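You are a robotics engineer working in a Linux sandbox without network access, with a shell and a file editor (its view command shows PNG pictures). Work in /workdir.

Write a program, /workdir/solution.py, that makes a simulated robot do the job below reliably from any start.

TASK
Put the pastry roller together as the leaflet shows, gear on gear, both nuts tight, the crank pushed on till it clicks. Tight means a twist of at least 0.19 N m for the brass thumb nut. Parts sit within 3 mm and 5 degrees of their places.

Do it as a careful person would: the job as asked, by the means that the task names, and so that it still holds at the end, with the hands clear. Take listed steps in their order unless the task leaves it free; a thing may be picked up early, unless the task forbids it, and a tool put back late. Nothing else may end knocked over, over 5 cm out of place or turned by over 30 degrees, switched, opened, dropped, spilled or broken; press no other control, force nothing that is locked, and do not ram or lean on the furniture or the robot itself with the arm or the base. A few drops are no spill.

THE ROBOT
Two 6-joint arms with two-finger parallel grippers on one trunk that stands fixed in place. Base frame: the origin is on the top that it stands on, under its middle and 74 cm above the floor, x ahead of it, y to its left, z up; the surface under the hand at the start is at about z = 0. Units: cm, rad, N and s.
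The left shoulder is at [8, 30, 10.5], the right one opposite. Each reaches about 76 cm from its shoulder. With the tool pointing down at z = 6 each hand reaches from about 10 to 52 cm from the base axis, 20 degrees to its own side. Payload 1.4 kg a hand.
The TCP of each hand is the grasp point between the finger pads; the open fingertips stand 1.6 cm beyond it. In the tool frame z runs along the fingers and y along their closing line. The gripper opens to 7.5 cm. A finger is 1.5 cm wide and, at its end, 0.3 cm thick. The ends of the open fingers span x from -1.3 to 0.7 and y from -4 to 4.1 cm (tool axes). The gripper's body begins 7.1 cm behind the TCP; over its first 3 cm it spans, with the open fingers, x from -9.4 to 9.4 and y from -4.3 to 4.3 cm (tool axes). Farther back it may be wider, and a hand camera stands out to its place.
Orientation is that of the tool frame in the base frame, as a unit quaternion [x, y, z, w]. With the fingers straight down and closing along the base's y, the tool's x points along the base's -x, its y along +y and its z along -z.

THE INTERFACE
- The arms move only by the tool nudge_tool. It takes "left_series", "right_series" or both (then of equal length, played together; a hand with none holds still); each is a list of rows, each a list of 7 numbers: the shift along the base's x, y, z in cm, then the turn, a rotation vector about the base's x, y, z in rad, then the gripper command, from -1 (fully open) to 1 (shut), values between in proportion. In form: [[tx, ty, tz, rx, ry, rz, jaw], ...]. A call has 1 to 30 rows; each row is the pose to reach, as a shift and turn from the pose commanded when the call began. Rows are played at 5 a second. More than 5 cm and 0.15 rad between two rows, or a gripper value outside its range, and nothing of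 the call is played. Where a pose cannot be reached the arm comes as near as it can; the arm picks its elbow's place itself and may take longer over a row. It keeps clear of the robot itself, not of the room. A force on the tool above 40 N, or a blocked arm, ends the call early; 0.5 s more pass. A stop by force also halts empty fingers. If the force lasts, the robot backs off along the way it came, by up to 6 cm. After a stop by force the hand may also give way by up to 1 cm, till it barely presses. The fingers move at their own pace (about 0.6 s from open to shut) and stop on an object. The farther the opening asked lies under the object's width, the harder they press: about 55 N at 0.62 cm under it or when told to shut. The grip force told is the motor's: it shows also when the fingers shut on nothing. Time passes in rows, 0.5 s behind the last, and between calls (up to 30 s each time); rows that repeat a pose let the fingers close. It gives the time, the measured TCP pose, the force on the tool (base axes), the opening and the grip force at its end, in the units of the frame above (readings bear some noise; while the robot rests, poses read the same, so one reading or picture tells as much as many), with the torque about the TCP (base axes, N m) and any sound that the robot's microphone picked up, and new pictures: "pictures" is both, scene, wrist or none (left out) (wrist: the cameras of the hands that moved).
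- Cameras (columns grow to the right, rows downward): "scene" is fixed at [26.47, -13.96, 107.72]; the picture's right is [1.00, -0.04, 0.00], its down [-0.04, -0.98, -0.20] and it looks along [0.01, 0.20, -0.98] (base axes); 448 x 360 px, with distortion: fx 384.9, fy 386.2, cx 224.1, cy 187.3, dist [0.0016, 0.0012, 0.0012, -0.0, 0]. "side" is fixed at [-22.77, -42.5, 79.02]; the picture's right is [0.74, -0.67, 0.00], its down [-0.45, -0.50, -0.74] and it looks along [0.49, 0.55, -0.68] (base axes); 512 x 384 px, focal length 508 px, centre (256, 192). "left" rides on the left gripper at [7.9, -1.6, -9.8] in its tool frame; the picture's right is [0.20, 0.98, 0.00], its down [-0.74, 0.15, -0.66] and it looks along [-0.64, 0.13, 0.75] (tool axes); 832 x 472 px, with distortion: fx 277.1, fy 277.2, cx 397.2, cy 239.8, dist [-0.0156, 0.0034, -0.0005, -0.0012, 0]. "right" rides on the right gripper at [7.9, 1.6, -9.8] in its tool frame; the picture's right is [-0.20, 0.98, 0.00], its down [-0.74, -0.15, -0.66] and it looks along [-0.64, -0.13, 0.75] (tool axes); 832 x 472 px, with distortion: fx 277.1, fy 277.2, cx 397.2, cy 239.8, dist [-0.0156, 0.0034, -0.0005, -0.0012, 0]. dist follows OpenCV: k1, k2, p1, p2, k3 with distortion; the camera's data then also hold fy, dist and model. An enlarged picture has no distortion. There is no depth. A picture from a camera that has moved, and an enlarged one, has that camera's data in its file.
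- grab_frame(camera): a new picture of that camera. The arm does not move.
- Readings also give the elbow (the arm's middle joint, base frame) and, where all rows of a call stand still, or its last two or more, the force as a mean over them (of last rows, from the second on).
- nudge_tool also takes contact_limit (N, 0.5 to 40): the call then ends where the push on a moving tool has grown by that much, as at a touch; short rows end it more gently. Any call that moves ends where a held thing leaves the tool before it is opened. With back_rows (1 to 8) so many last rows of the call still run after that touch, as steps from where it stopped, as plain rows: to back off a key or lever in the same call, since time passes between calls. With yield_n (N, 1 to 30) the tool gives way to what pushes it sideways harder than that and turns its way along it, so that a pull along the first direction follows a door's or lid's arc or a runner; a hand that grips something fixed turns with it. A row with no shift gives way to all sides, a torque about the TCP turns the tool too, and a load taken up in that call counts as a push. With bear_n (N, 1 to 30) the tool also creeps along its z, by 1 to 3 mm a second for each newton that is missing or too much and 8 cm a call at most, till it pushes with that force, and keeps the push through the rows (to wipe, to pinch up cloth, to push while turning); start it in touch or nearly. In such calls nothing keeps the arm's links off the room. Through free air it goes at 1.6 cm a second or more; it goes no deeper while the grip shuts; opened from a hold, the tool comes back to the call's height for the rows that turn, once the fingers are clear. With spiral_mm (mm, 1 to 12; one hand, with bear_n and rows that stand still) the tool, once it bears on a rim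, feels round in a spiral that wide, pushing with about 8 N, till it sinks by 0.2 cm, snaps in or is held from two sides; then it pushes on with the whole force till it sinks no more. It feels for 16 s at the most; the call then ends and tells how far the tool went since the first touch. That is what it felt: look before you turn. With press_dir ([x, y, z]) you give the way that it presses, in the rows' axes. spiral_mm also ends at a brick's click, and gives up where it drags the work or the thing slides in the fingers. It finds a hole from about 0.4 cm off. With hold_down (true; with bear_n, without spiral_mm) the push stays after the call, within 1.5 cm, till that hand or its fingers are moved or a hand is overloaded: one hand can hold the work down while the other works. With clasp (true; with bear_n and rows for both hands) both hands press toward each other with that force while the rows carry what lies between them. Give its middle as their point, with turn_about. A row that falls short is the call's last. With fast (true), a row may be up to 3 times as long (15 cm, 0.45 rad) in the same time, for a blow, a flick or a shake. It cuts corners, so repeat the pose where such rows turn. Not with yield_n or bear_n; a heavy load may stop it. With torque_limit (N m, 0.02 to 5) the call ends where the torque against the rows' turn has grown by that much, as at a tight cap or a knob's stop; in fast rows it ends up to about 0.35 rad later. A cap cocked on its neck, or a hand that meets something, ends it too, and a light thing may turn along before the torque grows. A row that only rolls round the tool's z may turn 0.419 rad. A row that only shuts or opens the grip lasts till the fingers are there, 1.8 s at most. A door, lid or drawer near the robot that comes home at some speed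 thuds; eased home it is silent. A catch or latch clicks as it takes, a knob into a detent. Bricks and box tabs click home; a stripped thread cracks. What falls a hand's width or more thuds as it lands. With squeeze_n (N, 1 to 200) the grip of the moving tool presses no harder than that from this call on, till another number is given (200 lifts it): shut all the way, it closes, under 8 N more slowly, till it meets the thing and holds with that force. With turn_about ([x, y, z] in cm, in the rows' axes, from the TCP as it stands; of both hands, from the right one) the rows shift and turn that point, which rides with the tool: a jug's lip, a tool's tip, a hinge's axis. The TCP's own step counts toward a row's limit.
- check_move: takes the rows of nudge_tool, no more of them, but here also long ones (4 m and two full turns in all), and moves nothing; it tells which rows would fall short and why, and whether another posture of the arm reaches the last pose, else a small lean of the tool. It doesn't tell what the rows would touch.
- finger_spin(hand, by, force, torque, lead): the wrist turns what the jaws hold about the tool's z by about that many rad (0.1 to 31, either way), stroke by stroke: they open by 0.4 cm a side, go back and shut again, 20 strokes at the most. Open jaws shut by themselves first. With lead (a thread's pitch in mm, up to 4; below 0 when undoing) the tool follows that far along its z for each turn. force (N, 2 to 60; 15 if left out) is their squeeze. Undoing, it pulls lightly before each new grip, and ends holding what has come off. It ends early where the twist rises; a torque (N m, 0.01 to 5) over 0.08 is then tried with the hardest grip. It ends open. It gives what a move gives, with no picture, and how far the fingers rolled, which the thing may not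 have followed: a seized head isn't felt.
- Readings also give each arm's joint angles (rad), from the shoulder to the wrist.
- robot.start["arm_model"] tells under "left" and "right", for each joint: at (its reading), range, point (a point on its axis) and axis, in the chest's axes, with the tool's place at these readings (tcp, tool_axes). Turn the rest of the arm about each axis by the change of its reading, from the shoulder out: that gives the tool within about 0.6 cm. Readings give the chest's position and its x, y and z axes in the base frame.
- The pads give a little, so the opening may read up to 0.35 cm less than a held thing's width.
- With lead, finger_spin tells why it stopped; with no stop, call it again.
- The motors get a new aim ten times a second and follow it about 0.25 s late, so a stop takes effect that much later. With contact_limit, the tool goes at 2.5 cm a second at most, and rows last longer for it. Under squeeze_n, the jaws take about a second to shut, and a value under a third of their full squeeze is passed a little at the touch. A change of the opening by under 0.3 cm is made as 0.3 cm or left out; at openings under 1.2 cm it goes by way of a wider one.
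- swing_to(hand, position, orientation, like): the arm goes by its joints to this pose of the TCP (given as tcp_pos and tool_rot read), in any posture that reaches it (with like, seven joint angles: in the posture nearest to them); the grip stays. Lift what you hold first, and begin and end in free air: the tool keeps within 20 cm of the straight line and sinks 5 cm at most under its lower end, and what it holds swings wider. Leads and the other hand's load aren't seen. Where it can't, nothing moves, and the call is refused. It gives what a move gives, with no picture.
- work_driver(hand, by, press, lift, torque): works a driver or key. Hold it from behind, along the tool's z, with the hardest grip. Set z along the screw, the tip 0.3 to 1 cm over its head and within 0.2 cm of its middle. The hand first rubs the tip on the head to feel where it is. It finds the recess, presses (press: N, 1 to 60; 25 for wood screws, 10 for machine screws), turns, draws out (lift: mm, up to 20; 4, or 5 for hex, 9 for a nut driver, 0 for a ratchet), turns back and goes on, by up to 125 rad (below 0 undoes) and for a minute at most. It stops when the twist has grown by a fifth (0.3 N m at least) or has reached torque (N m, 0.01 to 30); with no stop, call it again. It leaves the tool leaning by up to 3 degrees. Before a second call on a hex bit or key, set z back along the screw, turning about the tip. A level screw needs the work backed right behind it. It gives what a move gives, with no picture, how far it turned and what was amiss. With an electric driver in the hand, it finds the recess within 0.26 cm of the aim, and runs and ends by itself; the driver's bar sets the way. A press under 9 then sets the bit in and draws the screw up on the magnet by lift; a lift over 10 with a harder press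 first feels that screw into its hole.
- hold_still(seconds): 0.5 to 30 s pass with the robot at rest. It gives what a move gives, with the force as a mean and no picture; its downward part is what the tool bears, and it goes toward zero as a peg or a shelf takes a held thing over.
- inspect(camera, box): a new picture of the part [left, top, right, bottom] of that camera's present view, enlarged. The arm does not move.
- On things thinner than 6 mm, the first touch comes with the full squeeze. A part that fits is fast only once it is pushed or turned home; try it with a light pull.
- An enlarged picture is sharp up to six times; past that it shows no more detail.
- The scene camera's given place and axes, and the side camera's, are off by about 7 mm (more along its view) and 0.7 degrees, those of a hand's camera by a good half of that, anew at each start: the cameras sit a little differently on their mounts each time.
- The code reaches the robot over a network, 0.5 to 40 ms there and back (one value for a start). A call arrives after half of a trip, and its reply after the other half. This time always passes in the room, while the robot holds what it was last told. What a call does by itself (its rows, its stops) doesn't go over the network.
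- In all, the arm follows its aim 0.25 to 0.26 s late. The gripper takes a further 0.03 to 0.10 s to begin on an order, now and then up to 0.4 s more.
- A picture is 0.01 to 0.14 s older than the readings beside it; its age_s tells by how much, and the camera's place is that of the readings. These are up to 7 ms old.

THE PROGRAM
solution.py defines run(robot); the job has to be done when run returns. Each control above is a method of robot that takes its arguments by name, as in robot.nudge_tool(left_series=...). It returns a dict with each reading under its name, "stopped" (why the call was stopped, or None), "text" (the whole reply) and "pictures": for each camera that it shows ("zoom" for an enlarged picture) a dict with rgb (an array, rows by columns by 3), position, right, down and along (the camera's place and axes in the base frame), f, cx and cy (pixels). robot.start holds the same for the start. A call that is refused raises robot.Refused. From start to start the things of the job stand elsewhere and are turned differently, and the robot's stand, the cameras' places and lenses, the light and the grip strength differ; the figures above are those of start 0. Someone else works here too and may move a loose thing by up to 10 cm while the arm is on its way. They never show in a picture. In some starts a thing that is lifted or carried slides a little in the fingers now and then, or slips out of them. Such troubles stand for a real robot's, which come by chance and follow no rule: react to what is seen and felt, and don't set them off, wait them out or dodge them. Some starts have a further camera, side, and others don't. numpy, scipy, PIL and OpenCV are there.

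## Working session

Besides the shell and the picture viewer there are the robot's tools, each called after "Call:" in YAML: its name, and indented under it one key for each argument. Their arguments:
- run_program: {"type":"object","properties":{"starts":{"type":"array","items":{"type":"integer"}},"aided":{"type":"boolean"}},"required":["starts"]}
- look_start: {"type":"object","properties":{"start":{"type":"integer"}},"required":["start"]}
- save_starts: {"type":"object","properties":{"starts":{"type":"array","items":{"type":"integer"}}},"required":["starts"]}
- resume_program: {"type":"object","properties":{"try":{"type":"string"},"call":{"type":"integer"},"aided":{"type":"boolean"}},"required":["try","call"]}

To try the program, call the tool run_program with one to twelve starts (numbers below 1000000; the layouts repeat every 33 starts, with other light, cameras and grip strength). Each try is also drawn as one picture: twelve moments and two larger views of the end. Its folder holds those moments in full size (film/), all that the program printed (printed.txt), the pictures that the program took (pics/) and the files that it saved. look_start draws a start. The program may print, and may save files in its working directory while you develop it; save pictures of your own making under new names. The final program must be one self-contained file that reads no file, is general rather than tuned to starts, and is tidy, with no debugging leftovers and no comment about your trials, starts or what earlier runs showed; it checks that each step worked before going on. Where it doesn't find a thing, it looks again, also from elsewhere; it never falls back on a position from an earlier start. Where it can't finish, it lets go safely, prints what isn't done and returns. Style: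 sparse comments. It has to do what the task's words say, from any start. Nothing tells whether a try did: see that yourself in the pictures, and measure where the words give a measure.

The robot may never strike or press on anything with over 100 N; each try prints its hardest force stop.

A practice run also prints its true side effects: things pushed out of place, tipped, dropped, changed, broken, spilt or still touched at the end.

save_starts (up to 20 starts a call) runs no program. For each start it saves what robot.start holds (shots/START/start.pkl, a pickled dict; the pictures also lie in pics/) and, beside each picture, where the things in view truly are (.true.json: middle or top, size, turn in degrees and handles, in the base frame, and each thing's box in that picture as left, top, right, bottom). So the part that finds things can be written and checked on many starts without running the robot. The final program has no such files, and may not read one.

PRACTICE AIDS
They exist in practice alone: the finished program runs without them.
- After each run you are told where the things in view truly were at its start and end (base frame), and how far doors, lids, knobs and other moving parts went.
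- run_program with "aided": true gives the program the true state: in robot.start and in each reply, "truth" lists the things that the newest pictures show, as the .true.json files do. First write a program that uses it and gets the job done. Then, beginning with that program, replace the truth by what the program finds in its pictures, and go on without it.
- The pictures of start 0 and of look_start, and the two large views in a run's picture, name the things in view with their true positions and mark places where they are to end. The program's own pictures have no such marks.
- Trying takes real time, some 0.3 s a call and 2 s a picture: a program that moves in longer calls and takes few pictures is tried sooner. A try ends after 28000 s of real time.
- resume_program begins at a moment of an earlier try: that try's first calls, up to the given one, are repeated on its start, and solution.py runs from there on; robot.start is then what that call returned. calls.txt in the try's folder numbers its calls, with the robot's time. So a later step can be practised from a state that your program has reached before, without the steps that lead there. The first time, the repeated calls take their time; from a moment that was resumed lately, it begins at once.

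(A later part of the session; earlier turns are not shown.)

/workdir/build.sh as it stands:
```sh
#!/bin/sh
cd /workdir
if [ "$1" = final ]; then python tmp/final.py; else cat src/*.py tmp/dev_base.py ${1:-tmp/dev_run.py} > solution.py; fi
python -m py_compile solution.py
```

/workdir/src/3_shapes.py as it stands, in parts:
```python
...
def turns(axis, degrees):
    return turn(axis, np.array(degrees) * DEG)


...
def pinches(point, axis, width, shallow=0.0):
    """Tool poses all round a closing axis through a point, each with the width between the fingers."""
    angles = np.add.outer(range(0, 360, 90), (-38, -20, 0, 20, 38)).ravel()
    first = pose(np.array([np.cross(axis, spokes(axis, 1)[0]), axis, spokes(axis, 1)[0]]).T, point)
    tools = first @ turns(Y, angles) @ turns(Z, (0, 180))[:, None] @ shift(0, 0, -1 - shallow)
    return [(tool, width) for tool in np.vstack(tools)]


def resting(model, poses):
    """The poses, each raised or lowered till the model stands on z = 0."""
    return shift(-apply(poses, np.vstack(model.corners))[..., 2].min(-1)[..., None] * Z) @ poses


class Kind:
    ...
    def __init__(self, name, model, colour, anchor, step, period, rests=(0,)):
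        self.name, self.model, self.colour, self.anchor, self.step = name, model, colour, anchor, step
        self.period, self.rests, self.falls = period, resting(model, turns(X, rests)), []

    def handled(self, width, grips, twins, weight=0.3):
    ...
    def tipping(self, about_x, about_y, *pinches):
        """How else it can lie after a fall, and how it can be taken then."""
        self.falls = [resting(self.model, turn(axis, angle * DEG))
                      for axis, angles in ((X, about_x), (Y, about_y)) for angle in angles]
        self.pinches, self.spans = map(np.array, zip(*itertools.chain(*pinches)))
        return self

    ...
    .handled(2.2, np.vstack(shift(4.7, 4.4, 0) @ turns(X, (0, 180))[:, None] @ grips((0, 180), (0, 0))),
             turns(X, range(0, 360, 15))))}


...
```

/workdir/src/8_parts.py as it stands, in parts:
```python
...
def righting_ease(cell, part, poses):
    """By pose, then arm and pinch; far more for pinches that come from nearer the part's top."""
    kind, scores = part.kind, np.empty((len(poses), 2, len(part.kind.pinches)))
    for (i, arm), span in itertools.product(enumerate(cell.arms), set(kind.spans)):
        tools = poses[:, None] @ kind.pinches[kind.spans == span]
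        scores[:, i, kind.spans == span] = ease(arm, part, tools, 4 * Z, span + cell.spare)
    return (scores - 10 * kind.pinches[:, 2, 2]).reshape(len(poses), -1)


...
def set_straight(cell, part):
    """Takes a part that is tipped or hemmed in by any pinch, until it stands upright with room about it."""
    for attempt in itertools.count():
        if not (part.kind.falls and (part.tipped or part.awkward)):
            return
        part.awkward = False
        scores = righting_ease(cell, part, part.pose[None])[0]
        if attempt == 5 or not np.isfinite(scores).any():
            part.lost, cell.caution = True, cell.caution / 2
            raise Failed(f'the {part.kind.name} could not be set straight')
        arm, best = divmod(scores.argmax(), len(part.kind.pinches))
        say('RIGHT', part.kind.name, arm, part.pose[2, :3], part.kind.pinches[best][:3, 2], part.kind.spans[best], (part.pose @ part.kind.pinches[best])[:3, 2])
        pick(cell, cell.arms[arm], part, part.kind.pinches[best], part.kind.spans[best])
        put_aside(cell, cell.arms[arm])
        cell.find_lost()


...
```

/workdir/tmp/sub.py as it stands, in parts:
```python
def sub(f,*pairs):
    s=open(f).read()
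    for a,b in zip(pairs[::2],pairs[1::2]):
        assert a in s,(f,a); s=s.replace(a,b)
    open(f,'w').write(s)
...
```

```bash
cd /workdir && cat src/6_cell.py
```

```text
# ---------------------------------------------------------------- the cell

TABLE = (12, 52), (-70, 66)
TRAYS = {'narrow tray': [name for name in ('pressure block', 'cap', 'spacer', 'bearing', 'nut') for _ in range(2)],
         'wide tray': ['short roller', 'short roller', 'crank', 'feed table']}


def on_table(region):
    return np.clip(region, *np.array(TABLE).T[..., None])


def levelled(T, z=FEET):
    return flat(*T[:2, 3], heading(T), z)


def askew(T):
    return norm(T[2, :2]) > 2 * DEG


class Cell:
    """The arms and what is known of the things on the table."""

    def __init__(self, robot):
        self.robot = robot
        self.arms = [Arm(self, 'left'), Arm(self, 'right')]
        self.frame, self.trays, self.parts, self.fixtures = None, [], [], []
        self.mounted, self.assembly, self.pegs, self.sounds = [], FRAME, [], ''
        self.caution = 1.0  # scales the margins of a grip; less once no good grip was found

    @property
    def spare(self):
        """How much wider than a loose part the fingers open."""
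        return 0.7 + 0.8 * self.caution

    def call(self, name, **arguments):
        try:
            reply = getattr(self.robot, name)(**arguments)
        except self.robot.Refused as refusal:
            raise Failed(f'the robot refused: {refusal}') from refusal
        self.sounds += str(reply.get('heard', ''))
        if 'left_tcp_pos' in reply:
            for arm in self.arms:
                arm.take(reply)
        return reply

    def other(self, arm):
        return self.arms[arm is self.arms[0]]

    def things(self, ignore=()):
        """The model and pose of all that stands on the table."""
        ignore = [None, *ignore] + [arm.held for arm in self.arms] + [part for part in self.parts if part.lost]
        return [(model, np.eye(4)) for model in self.fixtures] + [
            (thing.model, thing.pose) for thing in [self.frame] + self.trays + self.parts if thing not in ignore]

    def floor(self, spots):
        """The height of what lies under spots: the table, a tray or the frame's base."""
        tops = [(tray, TRAY_FLOOR) for tray in self.trays] + [(self.frame, FEET + 1.2)]
        return np.max([thing.covers(spots, 0) * top for thing, top in tops], 0)

    # Calibration: joint offsets, the arms' stands and the cameras' mounts, from the fingers and the frame

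    def sight_fingers(self, arm):
        tips = np.array([(0, side * y, z) for side in (-1, 1) for y, z in ((4, 1.6), (5, -3))])
        picture, model = arm.look(apply(arm.tool, tips), 1.2), fingers_model(round(arm.opening, 1))
        picture.camera, picture.hand = arm.given_mount, []
        spread = spread_of(0.4, 0.4 * DEG, arm.mount[:3, 3])
        T = capture([picture], model, np.eye(4), spread, 0.3)
        T, told, found = fit([picture], model, T, spread, 0.15, np.eye(4))
        if found > 0.5:
            arm.finger_sighting = inv(arm.given_mount) @ T, weight_of(told, 0.04, 0.3 * DEG)
            arm.width = 0.0

    def sight_frame(self, picture):
        """Looks for the frame in one picture whose camera may be some degrees off."""
        picture.arm.update(picture)
        known = picture.arm.sightings
        region = np.add.outer(self.frame.pose[:2, 3], (-6, 6)) if known else TABLE
        results = [(0, None, None)]
        for T in ([self.frame.pose] if known else []) + search([picture], KINDS['frame'], region, 4, lambda _: FEET):
            spread = spread_of(0.4, 2.5 * DEG, (inv(T) @ picture.camera)[:3, 3]) + spread_of(0.5, 1.5 * DEG)
            T = capture([picture], FRAME, T, spread, 0.7, 400)
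            for reach in (0.7, 0.3):
                T, told, found = fit([picture], FRAME, T, 16 * spread, reach)
            results.append((found * min(1, evidence(picture, FRAME, T[None], 0.2)[2, 0] / 0.6), T, told))
            if known and results[-1][0] > 0.5:
                break
        picture.cache.clear()
        found, T, told = max(results, key=lambda result: result[0])
        if found > 0.45:
            picture.arm.sightings.append((picture.q, inv(picture.camera) @ T, weight_of(told, 0.04, 0.12 * DEG)))
            self.frame = self.frame or Thing(KINDS['frame'], T)
            self.calibrate()

    def calibrate(self):
        def misses(x):
            rows = []
            for arm, errors in zip(self.arms, x[:36].reshape(2, 18)):
                arm.calibrate(errors)
                rows.append((errors - ERROR_MEANS) / ERROR_SIZES)
                rows.append(((forward(arm.stand, home + arm.offset) - arm.base @ HOME)[:3, 3] + arm.bias) / 0.12)
                if arm.finger_sighting:
                    rows.append(arm.finger_sighting[1] @ twist(inv(arm.mount @ arm.finger_sighting[0])))
                if arm.sightings:
                    q, seen, weights = map(np.array, zip(*arm.sightings))
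                    off = twist(inv(arm.pose_at(q) @ arm.mount @ seen) @ flat(*x[36:], FEET))
                    rows.append(np.einsum('nij,nj->ni', weights, off).ravel())
            return np.concatenate(rows)

        home = inverse(np.eye(4), HOME)
        home += FLEX * gravity_torque(chain(np.eye(4), home))
        x = np.r_[self.arms[0].errors, self.arms[1].errors, self.frame.pose[:2, 3], heading(self.frame.pose)]
        for loss in ('soft_l1', 'cauchy'):
            x = least_squares(misses, x, loss=loss, f_scale=2, x_scale='jac', max_nfev=25).x
        self.frame.pose = flat(*x[36:], FEET)
        misses(x)

    # Survey

    def survey(self):
        self.trays, self.parts, self.fixtures = [], [], [TRUNK, UNSEEN]
        for arm in self.arms:
            arm.line(shift(0, 0, max(2, 22 - arm.tool[2, 3])) @ arm.tool, 2.5)
        for arm in self.arms:
            arm.park()
        pictures = self.look_over(0.2 if self.arms[0].used else 0)
        if not self.frame:
            raise Failed('the frame was not found')
        for arm in self.arms:
            for _ in range(12):
                if len(arm.sightings) < 6 or not arm.finger_sighting:
                    arm.face(thinned(self.frame.points, 30), 24, 38, 0.4)
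                    if not arm.finger_sighting:
                        self.sight_fingers(arm)
                    self.sight_frame(arm.look(self.frame.points if arm.sightings else None, 2))
            arm.park()
            if len(arm.sightings) < 4:
                raise Failed(f'the {arm.side} camera could not make out the frame')
        for picture in pictures:
            picture.arm.update(picture)
        self.find_parts(pictures)
        self.fixtures = [TRUNK, FAR_SIDE]
        self.tell_rollers_apart()

    def look_over(self, variety):
        pictures = []
        for arm in self.arms:
            for y in (48, 26, 6):
                spots = grid((18, 50), (y - 18, y + 19), 6) * [1, arm.sign]
                arm.face(np.c_[spots, np.ones(len(spots))], 34, 48, variety)
                if not arm.finger_sighting:
                    self.sight_fingers(arm)
                    arm.play(arm.goal, settle=True)
                pictures.append(arm.look())
            arm.park()
        for picture in pictures[::-1]:
            self.sight_frame(picture)
        return pictures

    def nearer(self, point):
        return min(self.arms, key=lambda arm: norm(arm.stand[:2, 3] - point[:2]))

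    def view(self, region, count, near=30):
        """Pictures of a region of the table from fresh viewpoints."""
        spots = grid(*region, near / 6)
        points = np.vstack([np.c_[spots, np.full(len(spots), z)] for z in (0, 5)])
        arm, pictures = self.nearer(region.mean(1)), []
        self.other(arm).park()
        for _ in range(count):
            arm.face(points, near, 1.5 * near, 0.08)
            pictures.append(arm.look(points, near / 10))
        return pictures

    def find_tray(self, pictures, name):
        """The tray best borne out by its looks and by the first of its contents; or None."""
        known, telling = [self.frame] + self.trays, KINDS[TRAYS[name][0]]
        trays = locate(pictures, KINDS[name], ((22, 44), TABLE[1]), 5, lambda _: 0, known, blur=0.5)
        if not trays:
            return None
        region = around(np.vstack([tray.points for tray in trays]), 0)
        parts = locate(pictures, telling, region, 4, lambda _: TRAY_FLOOR, known, blur=0.5)
        say('trays', [(t.centre[:2], round(t.score, 2)) for t in trays + parts])
        return likeliest(pictures, [tray for tray in trays if parts and tray.covers(parts[0].centre)] or trays)

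    def find_parts(self, overviews):
        for name, contents in TRAYS.items():
            tray = self.find_tray(overviews, name)
            region = around(tray.points, 0) if tray else np.array(TABLE)
            pictures, wanted = self.view(region, 2), list(contents)
            say('tray', tray and (tray.centre, round(tray.score, 2)))
            if tray:
                spread = lying(tray.pose, 0.7, 2 * DEG, 0.1)
                tray.pose = levelled(fit(pictures, tray.model, tray.pose, spread, 0.7)[0], 0)
                self.trays.append(tray)
            for margin, least in ((0, 1), (1, 0.95), (2, 0.9), (4, LIKELY), (12, LIKELY), (40, LIKELY)):
                region = on_table(region + [-margin, margin])
                if margin:
                    pictures = self.view(region, 2) + (overviews if margin > 10 else [])
                for kind in map(KINDS.get, list(wanted)):
                    part = self.find(kind, pictures, region + [-2, 2], [kind.rests], [self.frame])
                    if part and part.score > least:
                        self.parts.append(part)
                        wanted.remove(kind.name)
                if not wanted:
                    break
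            else:
                raise Failed(f'not found: {", ".join(wanted)}')

    def tell_rollers_apart(self):
        rollers, signs = [part for part in self.parts if part.kind.name == 'short roller'], np.zeros(2)
        ends = around(np.vstack([apply(part.pose, AXLE_END.points) for part in rollers]), 3)
        for _ in range(3):
            for picture, (i, part) in itertools.product(self.view(ends, 2, 20), enumerate(rollers)):
                T = fit([picture], part.model, part.pose, lying(part.pose, 0.3, DEG), 0.4)[0]
                signs[i] += fit([picture], AXLE_END, T, spread_of(0.04, 0.1 * DEG), 0.08)[2]
            say('rollers', signs)
            if np.ptp(signs) > 0.5:
                break
        longer, self.pegs = rollers[signs.argmax()], [(PEGS, part.pose) for part in rollers]
        longer.kind, longer.model = KINDS['long roller'], LONG_ROLLER

    def find(self, kind, pictures, region, groups, taken, **options):
        """The likeliest part of a kind that is not known yet, lying in one of the groups of rests; or None."""
        taken = taken + [part for part in self.parts if not part.lost]
        most = max(3, int(3 + 2 * kind.model.radius) // len(groups))
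        things = [thing for rests in groups
                  for thing in locate(pictures, kind, region, most, self.floor, taken, rests, **options)]
        say('found', kind.name, [(t.centre, t.pose[2, :3].round(1), round(float(t.score), 2)) for t in sorted(things, key=lambda t: -t.score)[:1 + 4 * (len(groups) > 1)]])
        return likeliest(pictures, things)

    def confirm(self, part, pictures):
        """Whether a loose part lies about where it was; if so, its pose is refined."""
        for picture in pictures:
            picture.blockers = self.things([part])
            picture.explain([other for other in self.parts if other is not part and not other.lost])
        spread = lying(part.pose, 0.4, 0.5 / part.model.radius, 0.15, 0.4 * DEG)
        starts = [capture(pictures, part.model, part.pose, spread, blur, 400, 400) for blur in (0.3, 0.12)]
        T, found = best_fit(pictures, part.model, starts, spread, 0.17, part.pose)
        score = merit(pictures, part.model, T[None], 0.25)[0]
        say('confirm', part.kind.name, round(found, 2), round(score, 2), twist(inv(part.pose) @ T))
        for picture in pictures:
            picture.blockers = []
        part.lost = found < 0.22 or found + score < LIKELY
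        part.pose = part.pose if part.lost else T
        return not part.lost

    def make_out(self, part, pictures, region):
        """Looks for a lost part in pictures, then from close by to tell how it lies."""
        kind = part.kind
        groups, taken = [kind.rests] + [[T] for T in kind.falls], [self.frame] * (kind.colour == 'green')
        if thing := self.find(kind, pictures, region, groups, taken):
            part.pose, part.lost, region = thing.pose, False, around(thing.points, 1)
            pictures = self.view(region, 2, 11 + 2 * kind.model.radius ** 0.9)
            part.lost = True
            if thing := self.find(kind, pictures, region, groups, taken, blur=0.2, tilt=3 * DEG):
                part.pose, part.lost = thing.pose, False

    def find_again(self, part):
        """Looks for a lost part round its last place, then farther off; checks its neighbours on the way."""
        last = part.centre[:2]
        tiles = sorted(grid((21, 45), (-55, 56), 22), key=lambda tile: norm(tile - last))
        for centre in [last, last, *tiles]:
            region = on_table(centre[:, None] + [-13, 13])
            pictures = self.view(region, 2)
            for other in self.parts:
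                if other.seat is None and not other.lost and norm(other.centre[:2] - centre) < 10:
                    self.confirm(other, pictures)
            self.make_out(part, pictures, region)
            if not part.lost:
                return
        raise Failed(f'the {part.kind.name} was not found again')

    def find_lost(self):
        """Finds the parts that are lost, and sets the height of loose ones by what they lie on."""
        for part in 6 * self.parts:
            if part.lost:
                self.find_again(part)
        for part in self.parts:
            rise = self.floor(part.centre) - part.points[:, 2].min()
            if part.seat is None and rise > -0.9:
                part.pose = shift(0, 0, rise) @ part.pose

    def place_frame(self, T):
        self.frame.pose = T
        for part in self.mounted:
            part.pose = T @ part.seat

    def join(self, part, seat):
        """Notes where in the frame a part sits; None if it is loose."""
        part.seat, self.assembly = seat, Model(0.2).add(FRAME, np.eye(4))
        self.mounted = [part for part in self.parts if part.seat is not None]
        for part in self.mounted:
            self.assembly.add(part.model, part.seat, part.model is not CAP)
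        self.assembly.gathered()
        self.place_frame(self.frame.pose)

    def fit_frame(self, pictures, prior, spread, reach, blockers=()):
        """The frame's pose by all that is mounted, and the share of edges found."""
        for picture in pictures:
            picture.blockers = self.things([self.frame, *self.mounted]) + [(part.model, part.pose) for part in blockers]
            picture.explain(blockers)
        starts = [self.frame.pose]
        if reach > 0.2:
            starts.append(capture(pictures, self.assembly, prior, spread, reach, 300, 600))
        T, found = best_fit(pictures, self.assembly, starts, spread, reach, prior)
        say('see_frame', [round(found, 2)], twist(inv(self.frame.pose) @ T) * [1, 1, 1, 57, 57, 57])
        return T, found

    def see_frame(self, pictures):
        """Whether the frame stands about where it was; if so, its pose is refined."""
        spread = lying(self.frame.pose, 0.8, 4 * DEG, 0.25, (0.5 if self.mounted else 2) * DEG)
        T, found = self.fit_frame(pictures, self.frame.pose, spread, 0.55)
        if found > 0.3:
            self.place_frame(T if askew(T) else levelled(T))
        return found > 0.3

    def find_frame(self):
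        last = self.frame.pose
        for margin in (0, 8, 14):
            region = around(apply(last, FRAME.points), margin)
            pictures = self.view(region, 2 if margin else 1)
            others = locate(pictures, KINDS['frame'], region, 3, lambda _: FEET) if margin else []
            for T in [thing.pose for thing in others] + [last]:
                self.place_frame(T)
                if self.see_frame(pictures):
                    return
        raise Failed('the frame was not found again')
```

```bash
cd /workdir && cat src/9_fasten.py src/7_frame.py; cat tmp/t39.py; cat tmp/ed.py
```

```text
# ----------------------------------------------------------- nuts and crank

NUT_HOLD = shift(0, 0, 0.25) @ KINDS['nut'].grips[0]
SEATED_TWIST, TIGHT_TWIST = 0.17, 0.45  # N m as read, with the wrist's own friction


def swing(arm, T):
    """The yaws of the longest clockwise stroke about a nut's seat."""
    yaws = np.arange(360, -360, -4) * DEG
    good = arm.leeway(arm.joints_for(T @ turn(Z, yaws) @ NUT_HOLD)) > 0.05
    runs = [list(run) for reached, run in itertools.groupby(range(len(yaws)), good.__getitem__) if reached]
    run = max(runs, key=len, default=[])
    if len(run) < 10:
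        raise Failed('the hand cannot turn the nut')
    return np.linspace(yaws[run[0]], yaws[run[-1]], len(run) // 5 + 2)


def draw_tight(arm, T, yaws):
    """Turns a seated nut with the full grip until the twist is well over what is asked."""
    arm.jaws(0)
    yaw, felt = yaws[0], [0, 0]
    while yaw > yaws[-1] + 0.2 and arm.opening > 2:
        yaw -= np.clip(0.5 * (TIGHT_TWIST - felt[-1]), 0.03, 0.2)
        arm.play(arm.nearest(T @ turn(Z, yaw) @ NUT_HOLD), lead=False)
        felt.append(arm.reading['wrist_torque'][2])
        say('tight', (yaws[0] - yaw) / DEG, arm.reading['wrist_torque'], arm.opening)
        if np.mean(felt[-2:]) > TIGHT_TWIST:
            return True
    return False


def set_on_stud(fitting):
    fitting.enter()
    fitting.arm.line(fitting.tool(fitting.seat.release - 0.3), 0.5)
    say('on stud', fitting.offset())
    fitting.leave(1.1, 2.5)


def tighten(fitting):
    """Runs a nut down with a grip that slips when it seats, and draws it tight."""
    T, width, arm = fitting.place, fitting.part.kind.width, fitting.arm
    yaws = swing(arm, T)
    back, forth = (arm.nearest(T @ shift(0, 0, z) @ turn(Z, yaws) @ NUT_HOLD) for z in (0, -0.15))
    arm.width = width + 1.1
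    arm.travel(arm.nearest(shift(0, 0, 2.5) @ arm.pose_at(back[0])))
    arm.line(arm.pose_at(back[0]), settle=True)
    arm.learn(0.8)
    seated, empty, tight = False, 0, False
    for stroke in range(1, 46):
        if (seated or stroke % 3 == 0) and (fitting.gauge() or 0) < (0.3 if seated else 0.01 * stroke):
            tight = draw_tight(arm, T, yaws)
        else:
            arm.width = width - 0.35
            arm.play([arm.goal, *forth[1:]], fast=True)
            say('stroke', stroke, arm.reading['wrist_torque'], arm.reading['finger_force'], arm.opening, arm.miss(), (arm.goal - arm.q)[5])
        empty = empty + 1 if arm.opening < width - 0.3 else 0
        seated = empty > 0 or arm.reading['wrist_torque'][2] > SEATED_TWIST
        if tight or empty > 1:
            break
        arm.width = width + 1.1
        arm.play([arm.goal, *back[np.argmin(norm(back - arm.goal))::-1]], fast=True)
    arm.jaws(width + 1.1)
    arm.line(shift(0, 0, 3) @ arm.tool)
    if not tight:
        raise Failed('the nut did not get tight')


def push_on(fitting):
    """Pushes the crank along its axle, harder step by step, until it clicks."""
    arm, cell = fitting.arm, fitting.cell
    fitting.enter()
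    cell.sounds = ''
    arm.line(fitting.tool(0), 0.3)
    for force in range(4, 37, 4):
        arm.play([arm.goal] * 2, fitting.push(force), lead=False)
        say('push', force, fitting.offset(), arm.reading['force'], arm.opening)
        clicked = 'snap' in cell.sounds or 'click' in cell.sounds
        if clicked or fitting.out() < -2.5:
            break
    arm.play([arm.goal] * 2)
    if not clicked:
        arm.line(fitting.tool(fitting.seat.depth + 1), 0.5)
        raise Failed('the crank did not click')
    fitting.leave(1.2, 4)


# ------------------------------------------------------------------ the job

def withdraw(arm):
    """Takes a hand straight up, out of whatever it was doing."""
    arm.trim = np.zeros(6)
    arm.play(arm.q)
    if not arm.held and (arm.opening < 2 or arm.reading['finger_force'] > 2):
        arm.jaws(max(2, arm.opening + 1.1))
    arm.line(shift(0, 0, np.clip(21 - arm.tool[2, 3], 0, 10)) @ arm.tool, 1.5)
    arm.rezero()


def recover(cell):
    """Frees the hands after a mishap and finds out anew where things are."""
    for arm in cell.arms:
        if norm(arm.goal - arm.parked) > 0.1:
            withdraw(arm)
    cell.find_frame()
    for arm in cell.arms:
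        arm.park()
        arm.rezero()
    for arm in cell.arms:
        if arm.held:
            put_aside(cell, arm)


def persist(cell, step, attempts, remedy=None):
    """Carries out a step, anew after each mishap."""
    for attempt in range(attempts):
        try:
            if attempt and remedy:
                remedy(cell)
            return step()
        except MISHAPS as trouble:
            print(f'Mishap: {trouble}.')
    raise Failed('too many mishaps')


def mount(cell, seat):
    name, fitting, cell.caution = seat.kind.name, None, 1.0
    insert, allowed = {'nut': (set_on_stud, seat.depth), 'crank': (push_on, 0.45)}.get(name, (Fitting.set_in, 0.3))

    def step():
        nonlocal fitting
        if fitting is None or fitting.part.seat is None:
            fitting = fetch(cell, seat)
            insert(fitting)
        fitting.check(allowed)
        if name == 'nut':
            tighten(fitting)
            cell.find_frame()

    persist(cell, step, 10, recover)


def run(robot):
    cell, left = Cell(robot), list(SEATS)
    try:
        persist(cell, cell.survey, 4)
        persist(cell, lambda: move_frame(cell), 4, recover)
        while left:
            mount(cell, left[0])
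            left.pop(0)
        print('The pastry roller is put together.')
    except Failed as trouble:
        print(f'Stopped: {trouble}. Not mounted: {", ".join(seat.kind.name for seat in left)}.')
    for arm in cell.arms:
        try:
            if left:
                withdraw(arm)
            if arm.held:
                put_aside(cell, arm)
            arm.park()
        except MISHAPS as trouble:
            print(f'The {arm.side} hand stays where it is: {trouble}.')


# -------------------------------------------------------- moving the frame
# Lifted a little by one cheek, the frame turns on its far edge or slides lengthwise, like a wheelbarrow.

RIM = np.array([p for p in itertools.product(np.linspace(-10.5, 10.5, 8), np.linspace(-7, 7, 6), [0])
                if abs(p[0]) > 10 or abs(p[1]) > 6])
STUDS = np.array([(-CHEEK, STUD, 0), (CHEEK, STUD, 0)])
MOVES = [(side, shift(-10.5 * side, 0, 0) @ flat(way, 0, angle * DEG) @ shift(10.5 * side, 0, 0))
         for side in (-1, 1) for way, angle in ((2, 0), (-2, 0), (0, 6), (0, -6))]
CHEEK_GRIPS, OVER_CHEEK = grips((0, 180), (0.1, 8.6), (-15, 0, 15)), shift(0, 0, 5.3)


def handy(cell, T, slack):
    """Whether the frame stands where one arm reaches well over both studs, with room for the crank."""
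    crank = apply(T, np.array([(17, SLOT, 0)]))[0]
    return not askew(T) and norm(crank) > 18 - slack and crank[0] < 38 + slack and any(
        np.abs(norm(apply(T, STUDS)[:, :2] - arm.stand[:2, 3]) - 26.5).max() < slack for arm in cell.arms)


def frame_route(cell):
    """The moves, as (number, pose after it), that bring the frame to a handy place."""
    spots = grid((-10, 80), (-90, 90), 0.5)
    spots = np.c_[spots, np.full(len(spots), 0.3)]
    room = np.min([model.distance(apply(inv(T), spots)) for model, T in cell.things([cell.frame])
                   + [(ARM_LINKS[0], arm.stand) for arm in cell.arms]], 0).reshape(180, 360)
    stands = np.array([arm.stand[:2, 3] for arm in cell.arms])

    def gap(T):
        return room[tuple(np.round(2 * apply(T, RIM)[:, :2] + (20, 180)).astype(int).T)].min()

    least, tie = min(gap(cell.frame.pose) - 0.3, 1), itertools.count()
    queue, seen = [(0, next(tie), [(-9, levelled(cell.frame.pose))])], set()
    while queue:
        cost, _, route = heapq.heappop(queue)
        last, T = route[-1]
        key = last // 4, round(T[0, 3] / 1.5), round(T[1, 3] / 1.5), round(heading(T) / (6 * DEG))
        if key in seen:
            continue
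        seen.add(key)
        if len(route) > 1 and handy(cell, T, 3) and gap(T) > 1.5:
            return route[1:]
        for number, (side, move) in enumerate(MOVES):
            cheek = apply(np.array([T, T @ move]), np.array([(side * CHEEK, SLOT, 0)]))[..., :2]
            if np.all(np.abs(norm(cheek - stands) - 28) < 12, 0).any() and (free := gap(T @ move)) > least:
                price = 1 + 2 * (number != last) + 8 * (number // 4 != last // 4) + 4 * max(0, 2.8 - free) ** 2
                heapq.heappush(queue, (cost + price, next(tie), route + [(number, T @ move)]))
    raise Failed('there is no room to move the frame')


def walk_frame(cell, arm, route):
    """Follows a route with the frame in the hand, adding as much force as its friction turns out to need."""
    grip, extra = inv(cell.frame.pose) @ arm.tool, np.zeros(6)
    height, width = FEET + grip[2, 3], arm.opening

    def pull(T, force):
        nonlocal extra
        q = arm.nearest(T)
        before, extra = extra, arm.yielding(q, T[:3, 3], force)
        arm.play(np.linspace(arm.goal, q, 6)[1:], np.linspace(before, extra, 6)[1:], lead=False)
        0 and say('walk', force, -arm.miss(), rotvec(T[:3, :3] @ arm.tool[:3, :3].T) / DEG, arm.reading['force'], arm.opening)
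        return -arm.miss() * [1, 1, 0]

    pull(shift(0, 0, 0.6) @ arm.tool, 12 * Z)
    for (number, T), (previous, _) in zip(route, [(None, None)] + route):
        target = shift(0, 0, 0.6) @ T @ grip
        if number != previous:
            force = 12 * Z + (7 if number % 4 < 2 else 2) * unit((target - arm.tool)[:3, 3] * [1, 1, 0])
        for _ in range(6):
            miss = pull(target, force)
            force = force + 1.3 * miss
            if norm(miss) < 1 or abs(arm.opening - width) > 0.12:
                break
        if norm(miss) > 1.5 or abs(arm.opening - width) > 0.12:
            break
    for _ in range(2):
        pull(shift(0, 0, height - arm.tool[2, 3]) @ arm.tool, 0 * Z)
    yaw = wrap(heading(arm.tool[:, 1:]) - heading(grip[:, 1:]))
    cell.place_frame(flat(*(arm.tool[:3, 3] - rot(yaw * Z) @ grip[:3, 3])[:2], yaw, FEET))


def frame_grip(cell, side, poses, missed):
    """The arm and the grip on a cheek that take the frame through most of the poses, and through how many."""
    choices = []
    for arm, grip in itertools.product(cell.arms, shift(side * CHEEK, SLOT, 0) @ CHEEK_GRIPS):
        q, above = arm.joints_for(poses @ grip), arm.joints_for(OVER_CHEEK @ poses[0] @ grip)
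        count = np.argmin(np.r_[(arm.leeway(q) > 0.1) & (arm.gaps(q, 7.5, [cell.frame]) > 1), False])
        if count > 1 and arm.gaps(q[:1], 7.5)[0] > 0.15:
            worth = count + np.minimum(arm.leeway(q[:count]), 0.3).min() - 0.4 * norm(grip[:2, 2])
            doubt = max(0, -arm.leeway(above)) + missed.count((arm, grip.tolist()))
            choices.append((worth - 10 * doubt, arm, grip, count))
    if not choices:
        raise Failed('no hand can take hold of the frame')
    return max(choices, key=lambda choice: choice[0])[1:]


def move_frame(cell):
    missed = []
    for _ in range(16):
        if handy(cell, cell.frame.pose, 5):
            return
        route = frame_route(cell)
        say('route', [n for n, _ in route], route[-1][1][:2, 3], heading(route[-1][1]) / DEG)
        side = MOVES[route[0][0]][0]
        route = list(itertools.takewhile(lambda step: MOVES[step[0]][0] == side, route))
        for arm in cell.arms:
            arm.park()
        arm, grip, count = frame_grip(cell, side, np.array([cell.frame.pose] + [T for _, T in route]), missed)
        say('frame grip', arm.side, count, len(route), grip[:3, 3], grip[:3, 0])
        arm.width, arm.trim = 7.5, np.zeros(6)
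        arm.travel(arm.nearest(shift(0, 0, 8.5) @ cell.frame.pose @ grip), settle=True)
        if not cell.see_frame([arm.look(cell.frame.points, 2)]):
            cell.find_frame()
            continue
        arm.reach(OVER_CHEEK @ cell.frame.pose @ grip, 0.1)
        arm.line(cell.frame.pose @ grip)
        say('down', arm.miss())
        if norm(arm.miss()) < 0.8:
            arm.jaws(0)
            walk_frame(cell, arm, route[:count - 1])
            arm.jaws(7.5)
        else:
            missed.append((arm, grip.tolist()))
        arm.line(shift(0, 0, 8.5) @ arm.tool, 1.5)
        if not cell.see_frame([arm.look(cell.frame.points, 2)]):
            cell.find_frame()
        say('frame', cell.frame.pose[:2, 3], heading(cell.frame.pose) / DEG)
    raise Failed('the frame could not be brought within reach')
exec(open('/workdir/tmp/off2.py').read())
for f in laststate('039_start177')[-7:]:
    c=state(f); p=[p for p in c.parts if p.kind.name=='crank'][0]; p.lost=False; seat=SEATS[13]
    c.find_lost()
    for caution in (1,.25,0):
        c.caution=caution
        t=lying_ease(c,p,p.pose[None])[0]; s=seat_ease(c,p,seat,p.kind.grips).max(0)
        print(f[-8:],caution,p.centre,round(heading(p.pose)/DEG),'take',np.flatnonzero(np.isfinite(t)),'seat',np.flatnonzero(np.isfinite(s)))
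a=c.arms[1]; tools=p.pose@p.kind.grips
for h in (0,4):
    q=a.joints_for(shift(0,0,h)@tools); print(np.c_[q,a.leeway(q),a.gaps(q,3,[p],False,.7,True)].round(2))
print([ (t.centre,heading(t.pose)/DEG) for t in c.trays])
from sub import *
f='../src/5_arm.py'
sub(f,'''        self.errors, self.offset = errors, errors[:6]
        self.stand, self.mount = self.base @ untwist(errors[6:12]), self.given_mount @ untwist(errors[12:])
        self.low, self.high = LOW - np.minimum(self.offset + 0.03, 0), HIGH - np.maximum(self.offset - 0.03, 0)
''','''        self.errors, self.offset, self.bias = errors, errors[:6], errors[6:9]
        self.stand, self.mount = self.base @ pose(rot(errors[9:12])), self.given_mount @ untwist(errors[12:])
''')
cut(f,'    def links(self, q):','    @property\n    def tool(self)','''    def error(self, q):
        """How far the true joint angles lie from those read. The bias of the tool's position takes 0.15 rad at most."""
        links = chain(self.base, q)
        bias = np.linalg.inv(jacobian(links, links[..., 6, :3, 3]) + 1e-6 * np.eye(6))[..., :3] @ self.bias
        bias /= np.maximum(1, np.abs(bias).max(-1, keepdims=True) / 0.15)
        return self.offset + bias + FLEX * gravity_torque(links)

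    def links(self, q):
        return chain(self.stand, q + self.error(q))

    def pose_at(self, q):
        return self.links(q)[..., 6, :, :]

    def joints_for(self, T):
        q = true = inverse(self.stand, T)
        for _ in range(3 + int(norm(self.bias))):
            q = true - self.error(q)
        return q

    def limits(self, q):
        error = self.error(q)
        return LOW - np.minimum(error + 0.035, 0), HIGH - np.maximum(error - 0.035, 0)

    def leeway(self, q):
        """How far the joints are from their nearest limit."""
        low, high = self.limits(q)
        return np.minimum(q - low, high - q).min(-1)

    def nearest(self, T):
        """Joint angles that reach the position of T, leaning the tool as far as the limits demand."""
        for _ in range(8):
            wanted = self.joints_for(T)
            low, high = self.limits(wanted)
            q = np.clip(wanted, low + 0.04, high - 0.04)
            if np.all(q == wanted):
                break
            T = pose(self.pose_at(q)[..., :3, :3], T[..., :3, 3])
        return q

''')
sub(f,'''        aimed = (np.sum(self.eyes[:, :3, 2] * unit(rays), 1) > 0.8) & (self.leeway(self.postures) > 0.03)
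''','''        aimed = np.sum(self.eyes[:, :3, 2] * unit(rays), 1) > 0.8
''')
sub(f,'''        order = order[self.gaps(q[order], most=2.5) >= 2.5] if len(order) else order
''','''        if len(order):
            order = order[(self.leeway(q[order]) > 0.03) & (self.gaps(q[order], most=2.5) >= 2.5)]
''')
f='../src/6_cell.py'
sub(f,'''                rows.append((arm.pose_at(inverse(np.eye(4), HOME)) - arm.base @ HOME)[:3, 3] / 0.12)
''','''                rows.append(((forward(arm.stand, home + arm.offset) - arm.base @ HOME)[:3, 3] + arm.bias) / 0.12)
''')
sub(f,'''        x = np.r_[self.arms[0].errors,''','''        home = inverse(np.eye(4), HOME)
        home += FLEX * gravity_torque(chain(np.eye(4), home))
        x = np.r_[self.arms[0].errors,''')
sub('../src/1_geometry.py','# joint offsets, stand, camera mount',"# joints, position, stand's tilt, camera")
```

```bash
cd /workdir/tmp && cp -r ../src src_bak11 && cat > ed.py <<'EOF'
from sub import *
f='../src/3_shapes.py'
sub(f,'''        self.period, self.rests, self.falls = period, resting(model, turns(X, rests)), []
''','''        self.period, self.rests, self.falls, self.pinches = period, resting(model, turns(X, rests)), [], []
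''')
sub(f,'''        """How else it can lie after a fall, and how it can be taken then."""''','''        """How else it can lie after a fall, and how it can be taken then or when hemmed in."""''')
sub(f,'''             turns(X, range(0, 360, 15))))}''','''             turns(X, range(0, 360, 15)))
    .tipping((), (), pinches(1.17 * X, X, 2.35)))}''')
f='../src/8_parts.py'
sub(f,'''    return (scores - 10 * kind.pinches[:, 2, 2]).reshape(len(poses), -1)''','''    return (scores - 10 * bool(kind.falls) * kind.pinches[:, 2, 2]).reshape(len(poses), -1)''')
sub(f,'''        if not (part.kind.falls and (part.tipped or part.awkward)):''','''        if not (len(part.kind.pinches) and (part.tipped or part.awkward)):''')
EOF
python ed.py; cd ..; ./build.sh tmp/x1.py; cat tmp/x1.py; cat tmp/dev_base.py; cat tmp/off2.py; grep -n "crank\|Mishap" runs/039_start177/log.txt | tail -40
```

```text
_mount, _recover, _move_frame = mount, recover, move_frame
def truth_all(c):
    t = c.call('grab_frame', camera='scene').get('truth') or []
    t = t if isinstance(t, list) else t['things']
    say('   ALL', '; '.join(f"{x['name'][-9:]} {x['centre']} y{x['yaw']:.0f} t{x.get('tilt')}" for x in t if x['name'] in NAMES))
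def move_frame(cell):
    say('survey', [len(a.sightings) for a in cell.arms], cell.frame.pose[:2, 3], round(heading(cell.frame.pose) / DEG, 1)); save(cell, 'survey')
    _move_frame(cell)
def mount(cell, seat):
    save(cell, 'SEAT %d' % SEATS.index(seat))
    _mount(cell, seat)
def recover(cell):
    truth_all(cell); save(cell, 'mishap'); _recover(cell)


# ---- development only
import pickle, time, os, traceback
np.set_printoptions(precision=2, suppress=True, linewidth=200)
NAMES={'brass bearing':'bearing','spacer block':'spacer','pressure block':'pressure block','long-axle roller':'long roller','short-axle roller':'short roller','feed table':'feed table','cheek cap':'cap','crank':'crank','brass thumb nut':'nut','dough roller frame':'frame'}
LOG = {'calls': 0, 'time': 0.0, 'pics': [], 'truth': None}
_call, _look = Cell.call, Arm.look
def call(self, name, **kw):
    r = _call(self, name, **kw); LOG['calls'] += 1; before = LOG['time']; LOG['time'] = r.get('time', LOG['time'])
    if name == 'nudge_tool':
        n = len(kw.get('left_series') or kw.get('right_series'))
        extra = [l for l in r['text'].split('\n') if l.strip() and not l.startswith(('left_', 'right_', 'time:', 'chest', 'truth'))]
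        extra = [l for l in extra if 'joints allow' not in l]; keys = {k: r[k] for k in r if not k.startswith(('left', 'right', 'chest')) and k not in ('stopped', 'text', 'time', 'truth', 'pictures')}
        if LOG['time'] - before < n * .2 + .35 or extra or keys: say('  note', n, round(LOG['time'] - before, 2), extra, keys)
    for k, p in (r.get('pictures') or {}).items(): LOG['last'] = p
    if r.get('truth'): LOG['truth'] = r['truth']
    if r.get('stopped') or 'ound' in str(r.get('text'))and 'sound' in str(r.get('text')).lower(): say('  !', name, r.get('stopped'), [l for l in r['text'].split('\n') if 'sound' in l.lower()])
    return r
def look(self, *a, **k):
    p = _look(self, *a, **k); n = len(LOG['pics']); LOG['pics'].append(n); p.number = LOG['calls']
    os.makedirs('shots', exist_ok=True)
    d = dict(LOG['last']); d['rgb'] = cv2.imencode('.png', np.asarray(d['rgb'], np.uint8))[1]
    pickle.dump(dict(data=d, side=self.side, q=self.q, opening=self.opening, camera=self.camera, tool=self.tool, white=self.white, truth=LOG['last'] and LOG['truth'],
        held=self.held and (self.held.kind.name, self.grip), things=[(t.kind.name, t.pose) for t in [self.cell.frame] + self.cell.parts if t and t is not self.held]), open('shots/%04d.pkl' % LOG['calls'], 'wb'))
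    return p
Cell.call, Arm.look = call, look
T0 = time.time()
def say(*a):
    with open('log.txt', 'a') as f: print('[%d %.0fs %.0f]' % (LOG['calls'], LOG['time'], time.time() - T0), *a, file=f)
_print = print
def print(*a, **k):
    _print(*a, **k)
    if 'file' not in k: say('PRINT', *a)
def save(c, name=''):
    th = lambda t: {**{k: v for k, v in t.__dict__.items() if k not in ('kind', 'model')}, 'kind': t.kind.name}
    keep = 'errors goal aim lead trim width grip hold_width white given_mount used lens base'.split()
    st = dict(frame=th(c.frame), trays=[th(t) for t in c.trays], parts=[th(t) for t in c.parts], calls=LOG['calls'], pegs=[T for _, T in c.pegs],
              arms=[{**{k: getattr(a, k) for k in keep}, 'q': a.q, 'opening': a.opening, 'held': a.held and c.parts.index(a.held)} for a in c.arms])
    pickle.dump(st, open('state_%d.pkl' % LOG['calls'], 'wb')); say('saved', name)
def restore(robot, path):
    st = pickle.load(open(path, 'rb')); now = robot.start
    class Fake: start = pickle.load(open('/workdir/shots/0/start.pkl', 'rb'))
    c = Cell(Fake); c.robot = robot; c.fixtures = [TRUNK, FAR_SIDE]; LOG['calls'] = st['calls']
    def th(d):
        t = Thing(KINDS[d['kind']], d['pose']); t.__dict__.update({k: v for k, v in d.items() if k != 'kind'}); return t
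    c.frame, c.trays, c.parts = th(st['frame']), [th(d) for d in st['trays']], [th(d) for d in st['parts']]
    for a, d in zip(c.arms, st['arms']):
        a.__dict__.update(d); a.calibrate(a.errors); a.held = None if d['held'] is None else c.parts[d['held']]
        a.housing = camera_model(a.given_mount); a.finger_sighting = True
    c.join(c.parts[0], c.parts[0].seat); c.pegs = [(PEGS, T) for T in st.get('pegs', [])]
    return c

def truth(c, *names):
    t = c.call('grab_frame', camera='scene').get('truth') or []
    t = t if isinstance(t, list) else t['things']
    F = [x for x in t if 'frame' in x['name']]
    if F:
        F = flat(*F[0]['centre'][:2], F[0]['yaw'] * DEG)
        print('   TRUE', '; '.join(f"{x['name'][-9:]} {apply(inv(F), np.array([x['centre']]))[0].round(1)} {x.get('foot_top_z')} t{x.get('tilt')}" for x in t if x['name'] in NAMES and np.all(np.abs(apply(inv(F), np.array([x['centre']]))[0][:2]) < (20, 8)) and 'frame' not in x['name']))
exec(open('/workdir/tmp/lib.py').read())
class Fake: start = pickle.load(open('/workdir/shots/0/start.pkl', 'rb'))
def state(path):
    st = pickle.load(open(path, 'rb'))
    c = Cell(Fake); c.fixtures = [TRUNK, FAR_SIDE]
    def th(d):
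        t = Thing(KINDS[d['kind']], d['pose']); t.__dict__.update({k: v for k, v in d.items() if k != 'kind'}); return t
    c.frame, c.trays, c.parts = th(st['frame']), [th(d) for d in st['trays']], [th(d) for d in st['parts']]
    for a, d in zip(c.arms, st['arms']):
        a.__dict__.update(d); a.calibrate(a.errors); a.held = None if d['held'] is None else c.parts[d['held']]
        a.housing = camera_model(a.given_mount)
    c.join(c.parts[0], c.parts[0].seat); c.pegs = [(PEGS, T) for T in st.get('pegs', [])]
    return c
def shot(path, c=None):
    s = pickle.load(open(path, 'rb')); d = dict(s['data']); d['rgb'] = cv2.imdecode(d['rgb'], -1)
    p = Picture(d, s['camera'], [(fingers_model(round(s['opening'], 1)), s['tool']), (PALM, s['tool'])], s['white']); p.s = s; p.q = s['q']
    if c: p.arm = c.arms[s['side'] == 'right']; p.arm.update(p)
    return p
def laststate(run): return sorted(glob.glob(f'/workdir/runs/{run}/state_*.pkl'), key=lambda f: int(f.split('_')[-1][:-4]))
17:[64 247s 451] found crank [(array([ 40.41, -55.74,   1.32]), array([ 0., -0.,  1.]), 1.31)]
264:[299 802s 1230] PRINT Mishap: the short roller stuck on its way in.
332:[370 999s 1565] PRINT Mishap: the short roller stuck on its way in.
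591:[729 1710s 2861] FETCH crank right [4.53 4.4  0.98] [ 0.17  0.   -0.98] [-15.   0.   0.] (array([30.36,  3.56]), np.float64(49.98450294520951))
592:[732 1721s 2870] confirm crank 0.02 0.06 [ 0.08 -0.18  0.02 -0.   -0.   -0.1 ]
593:[732 1721s 2870] PRINT Mishap: the crank is not where it was.
600:[746 1761s 2905] found crank [(array([ 42.86, -49.94,   1.55]), array([-0.,  0.,  1.]), 1.23)]
601:[750 1775s 2919] found crank [(array([ 42.79, -49.96,   1.63]), array([-0., -0.,  1.]), 1.13)]
602:[750 1775s 2921] PRINT Mishap: no hand can bring the crank to its place.
609:[764 1814s 2956] found crank [(array([ 42.84, -49.94,   1.42]), array([-0., -0.,  1.]), 1.21)]
610:[768 1826s 2968] found crank [(array([ 42.75, -49.99,   1.64]), array([ 0., -0.,  1.]), 1.22)]
611:[768 1826s 2970] PRINT Mishap: no hand can bring the crank to its place.
618:[782 1872s 3009] found crank [(array([ 42.79, -50.  ,   1.55]), array([ 0., -0.,  1.]), 1.37)]
619:[786 1884s 3022] found crank [(array([ 42.74, -49.98,   1.53]), array([-0., -0.,  1.]), 1.27)]
620:[786 1884s 3025] PRINT Mishap: no hand can bring the crank to its place.
627:[799 1920s 3055] found crank [(array([ 42.97, -50.09,   1.39]), array([-0.,  0.,  1.]), 1.29)]
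628:[803 1934s 3069] found crank [(array([ 42.76, -50.05,   1.58]), array([-0., -0.,  1.]), 1.17)]
629:[803 1934s 3071] PRINT Mishap: no hand can bring the crank to its place.
636:[817 1974s 3105] found crank [(array([ 42.92, -50.08,   1.15]), array([-0.,  0.,  1.]), 1.26)]
637:[822 1992s 3123] found crank [(array([ 42.72, -50.  ,   1.46]), array([ 0., -0.,  1.]), 1.16)]
638:[822 1992s 3125] PRINT Mishap: no hand can bring the crank to its place.
645:[836 2032s 3160] found crank [(array([ 42.66, -50.1 ,   1.54]), array([-0., -0.,  1.]), 1.12)]
646:[841 2050s 3177] found crank [(array([ 42.77, -50.01,   1.55]), array([ 0., -0.,  1.]), 1.16)]
647:[841 2050s 3179] PRINT Mishap: no hand can bring the crank to its place.
654:[854 2088s 3212] found crank [(array([ 42.77, -49.94,   1.58]), array([ 0., -0.,  1.]), 1.31)]
655:[858 2100s 3225] found crank [(array([ 42.76, -49.9 ,   1.4 ]), array([-0., -0.,  1.]), 1.25)]
656:[858 2100s 3227] PRINT Mishap: no hand can bring the crank to its place.
663:[873 2141s 3263] found crank [(array([ 42.86, -50.11,   1.44]), array([-0.,  0.,  1.]), 1.39)]
664:[877 2154s 3277] found crank [(array([ 42.81, -50.02,   1.25]), array([-0.,  0.,  1.]), 1.24)]
665:[877 2154s 3280] FETCH crank right [4.53 4.4  0.98] [ 0.17  0.   -0.98] [-15.   0.   0.] (array([39.18, -0.24]), np.float64(87.53358214132261))
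666:[879 2161s 3286] confirm crank 0.67 0.94 [-0.04 -0.03 -0.16 -0.01  0.    0.  ]
675:[891 2196s 3324] FETCH crank left [5.04 4.4  0.94] [-0.34  0.   -0.94] [0. 0. 0.] False
676:[894 2208s 3334] confirm crank 0.63 0.84 [-0.13  0.02 -0.12 -0.    0.   -0.  ]
708:[923 2263s 3437] gauge crank 0.56 [ 0.19 -0.01 -0.09  1.43  0.31  0.19] [-0.4   0.01 -0.06]
```

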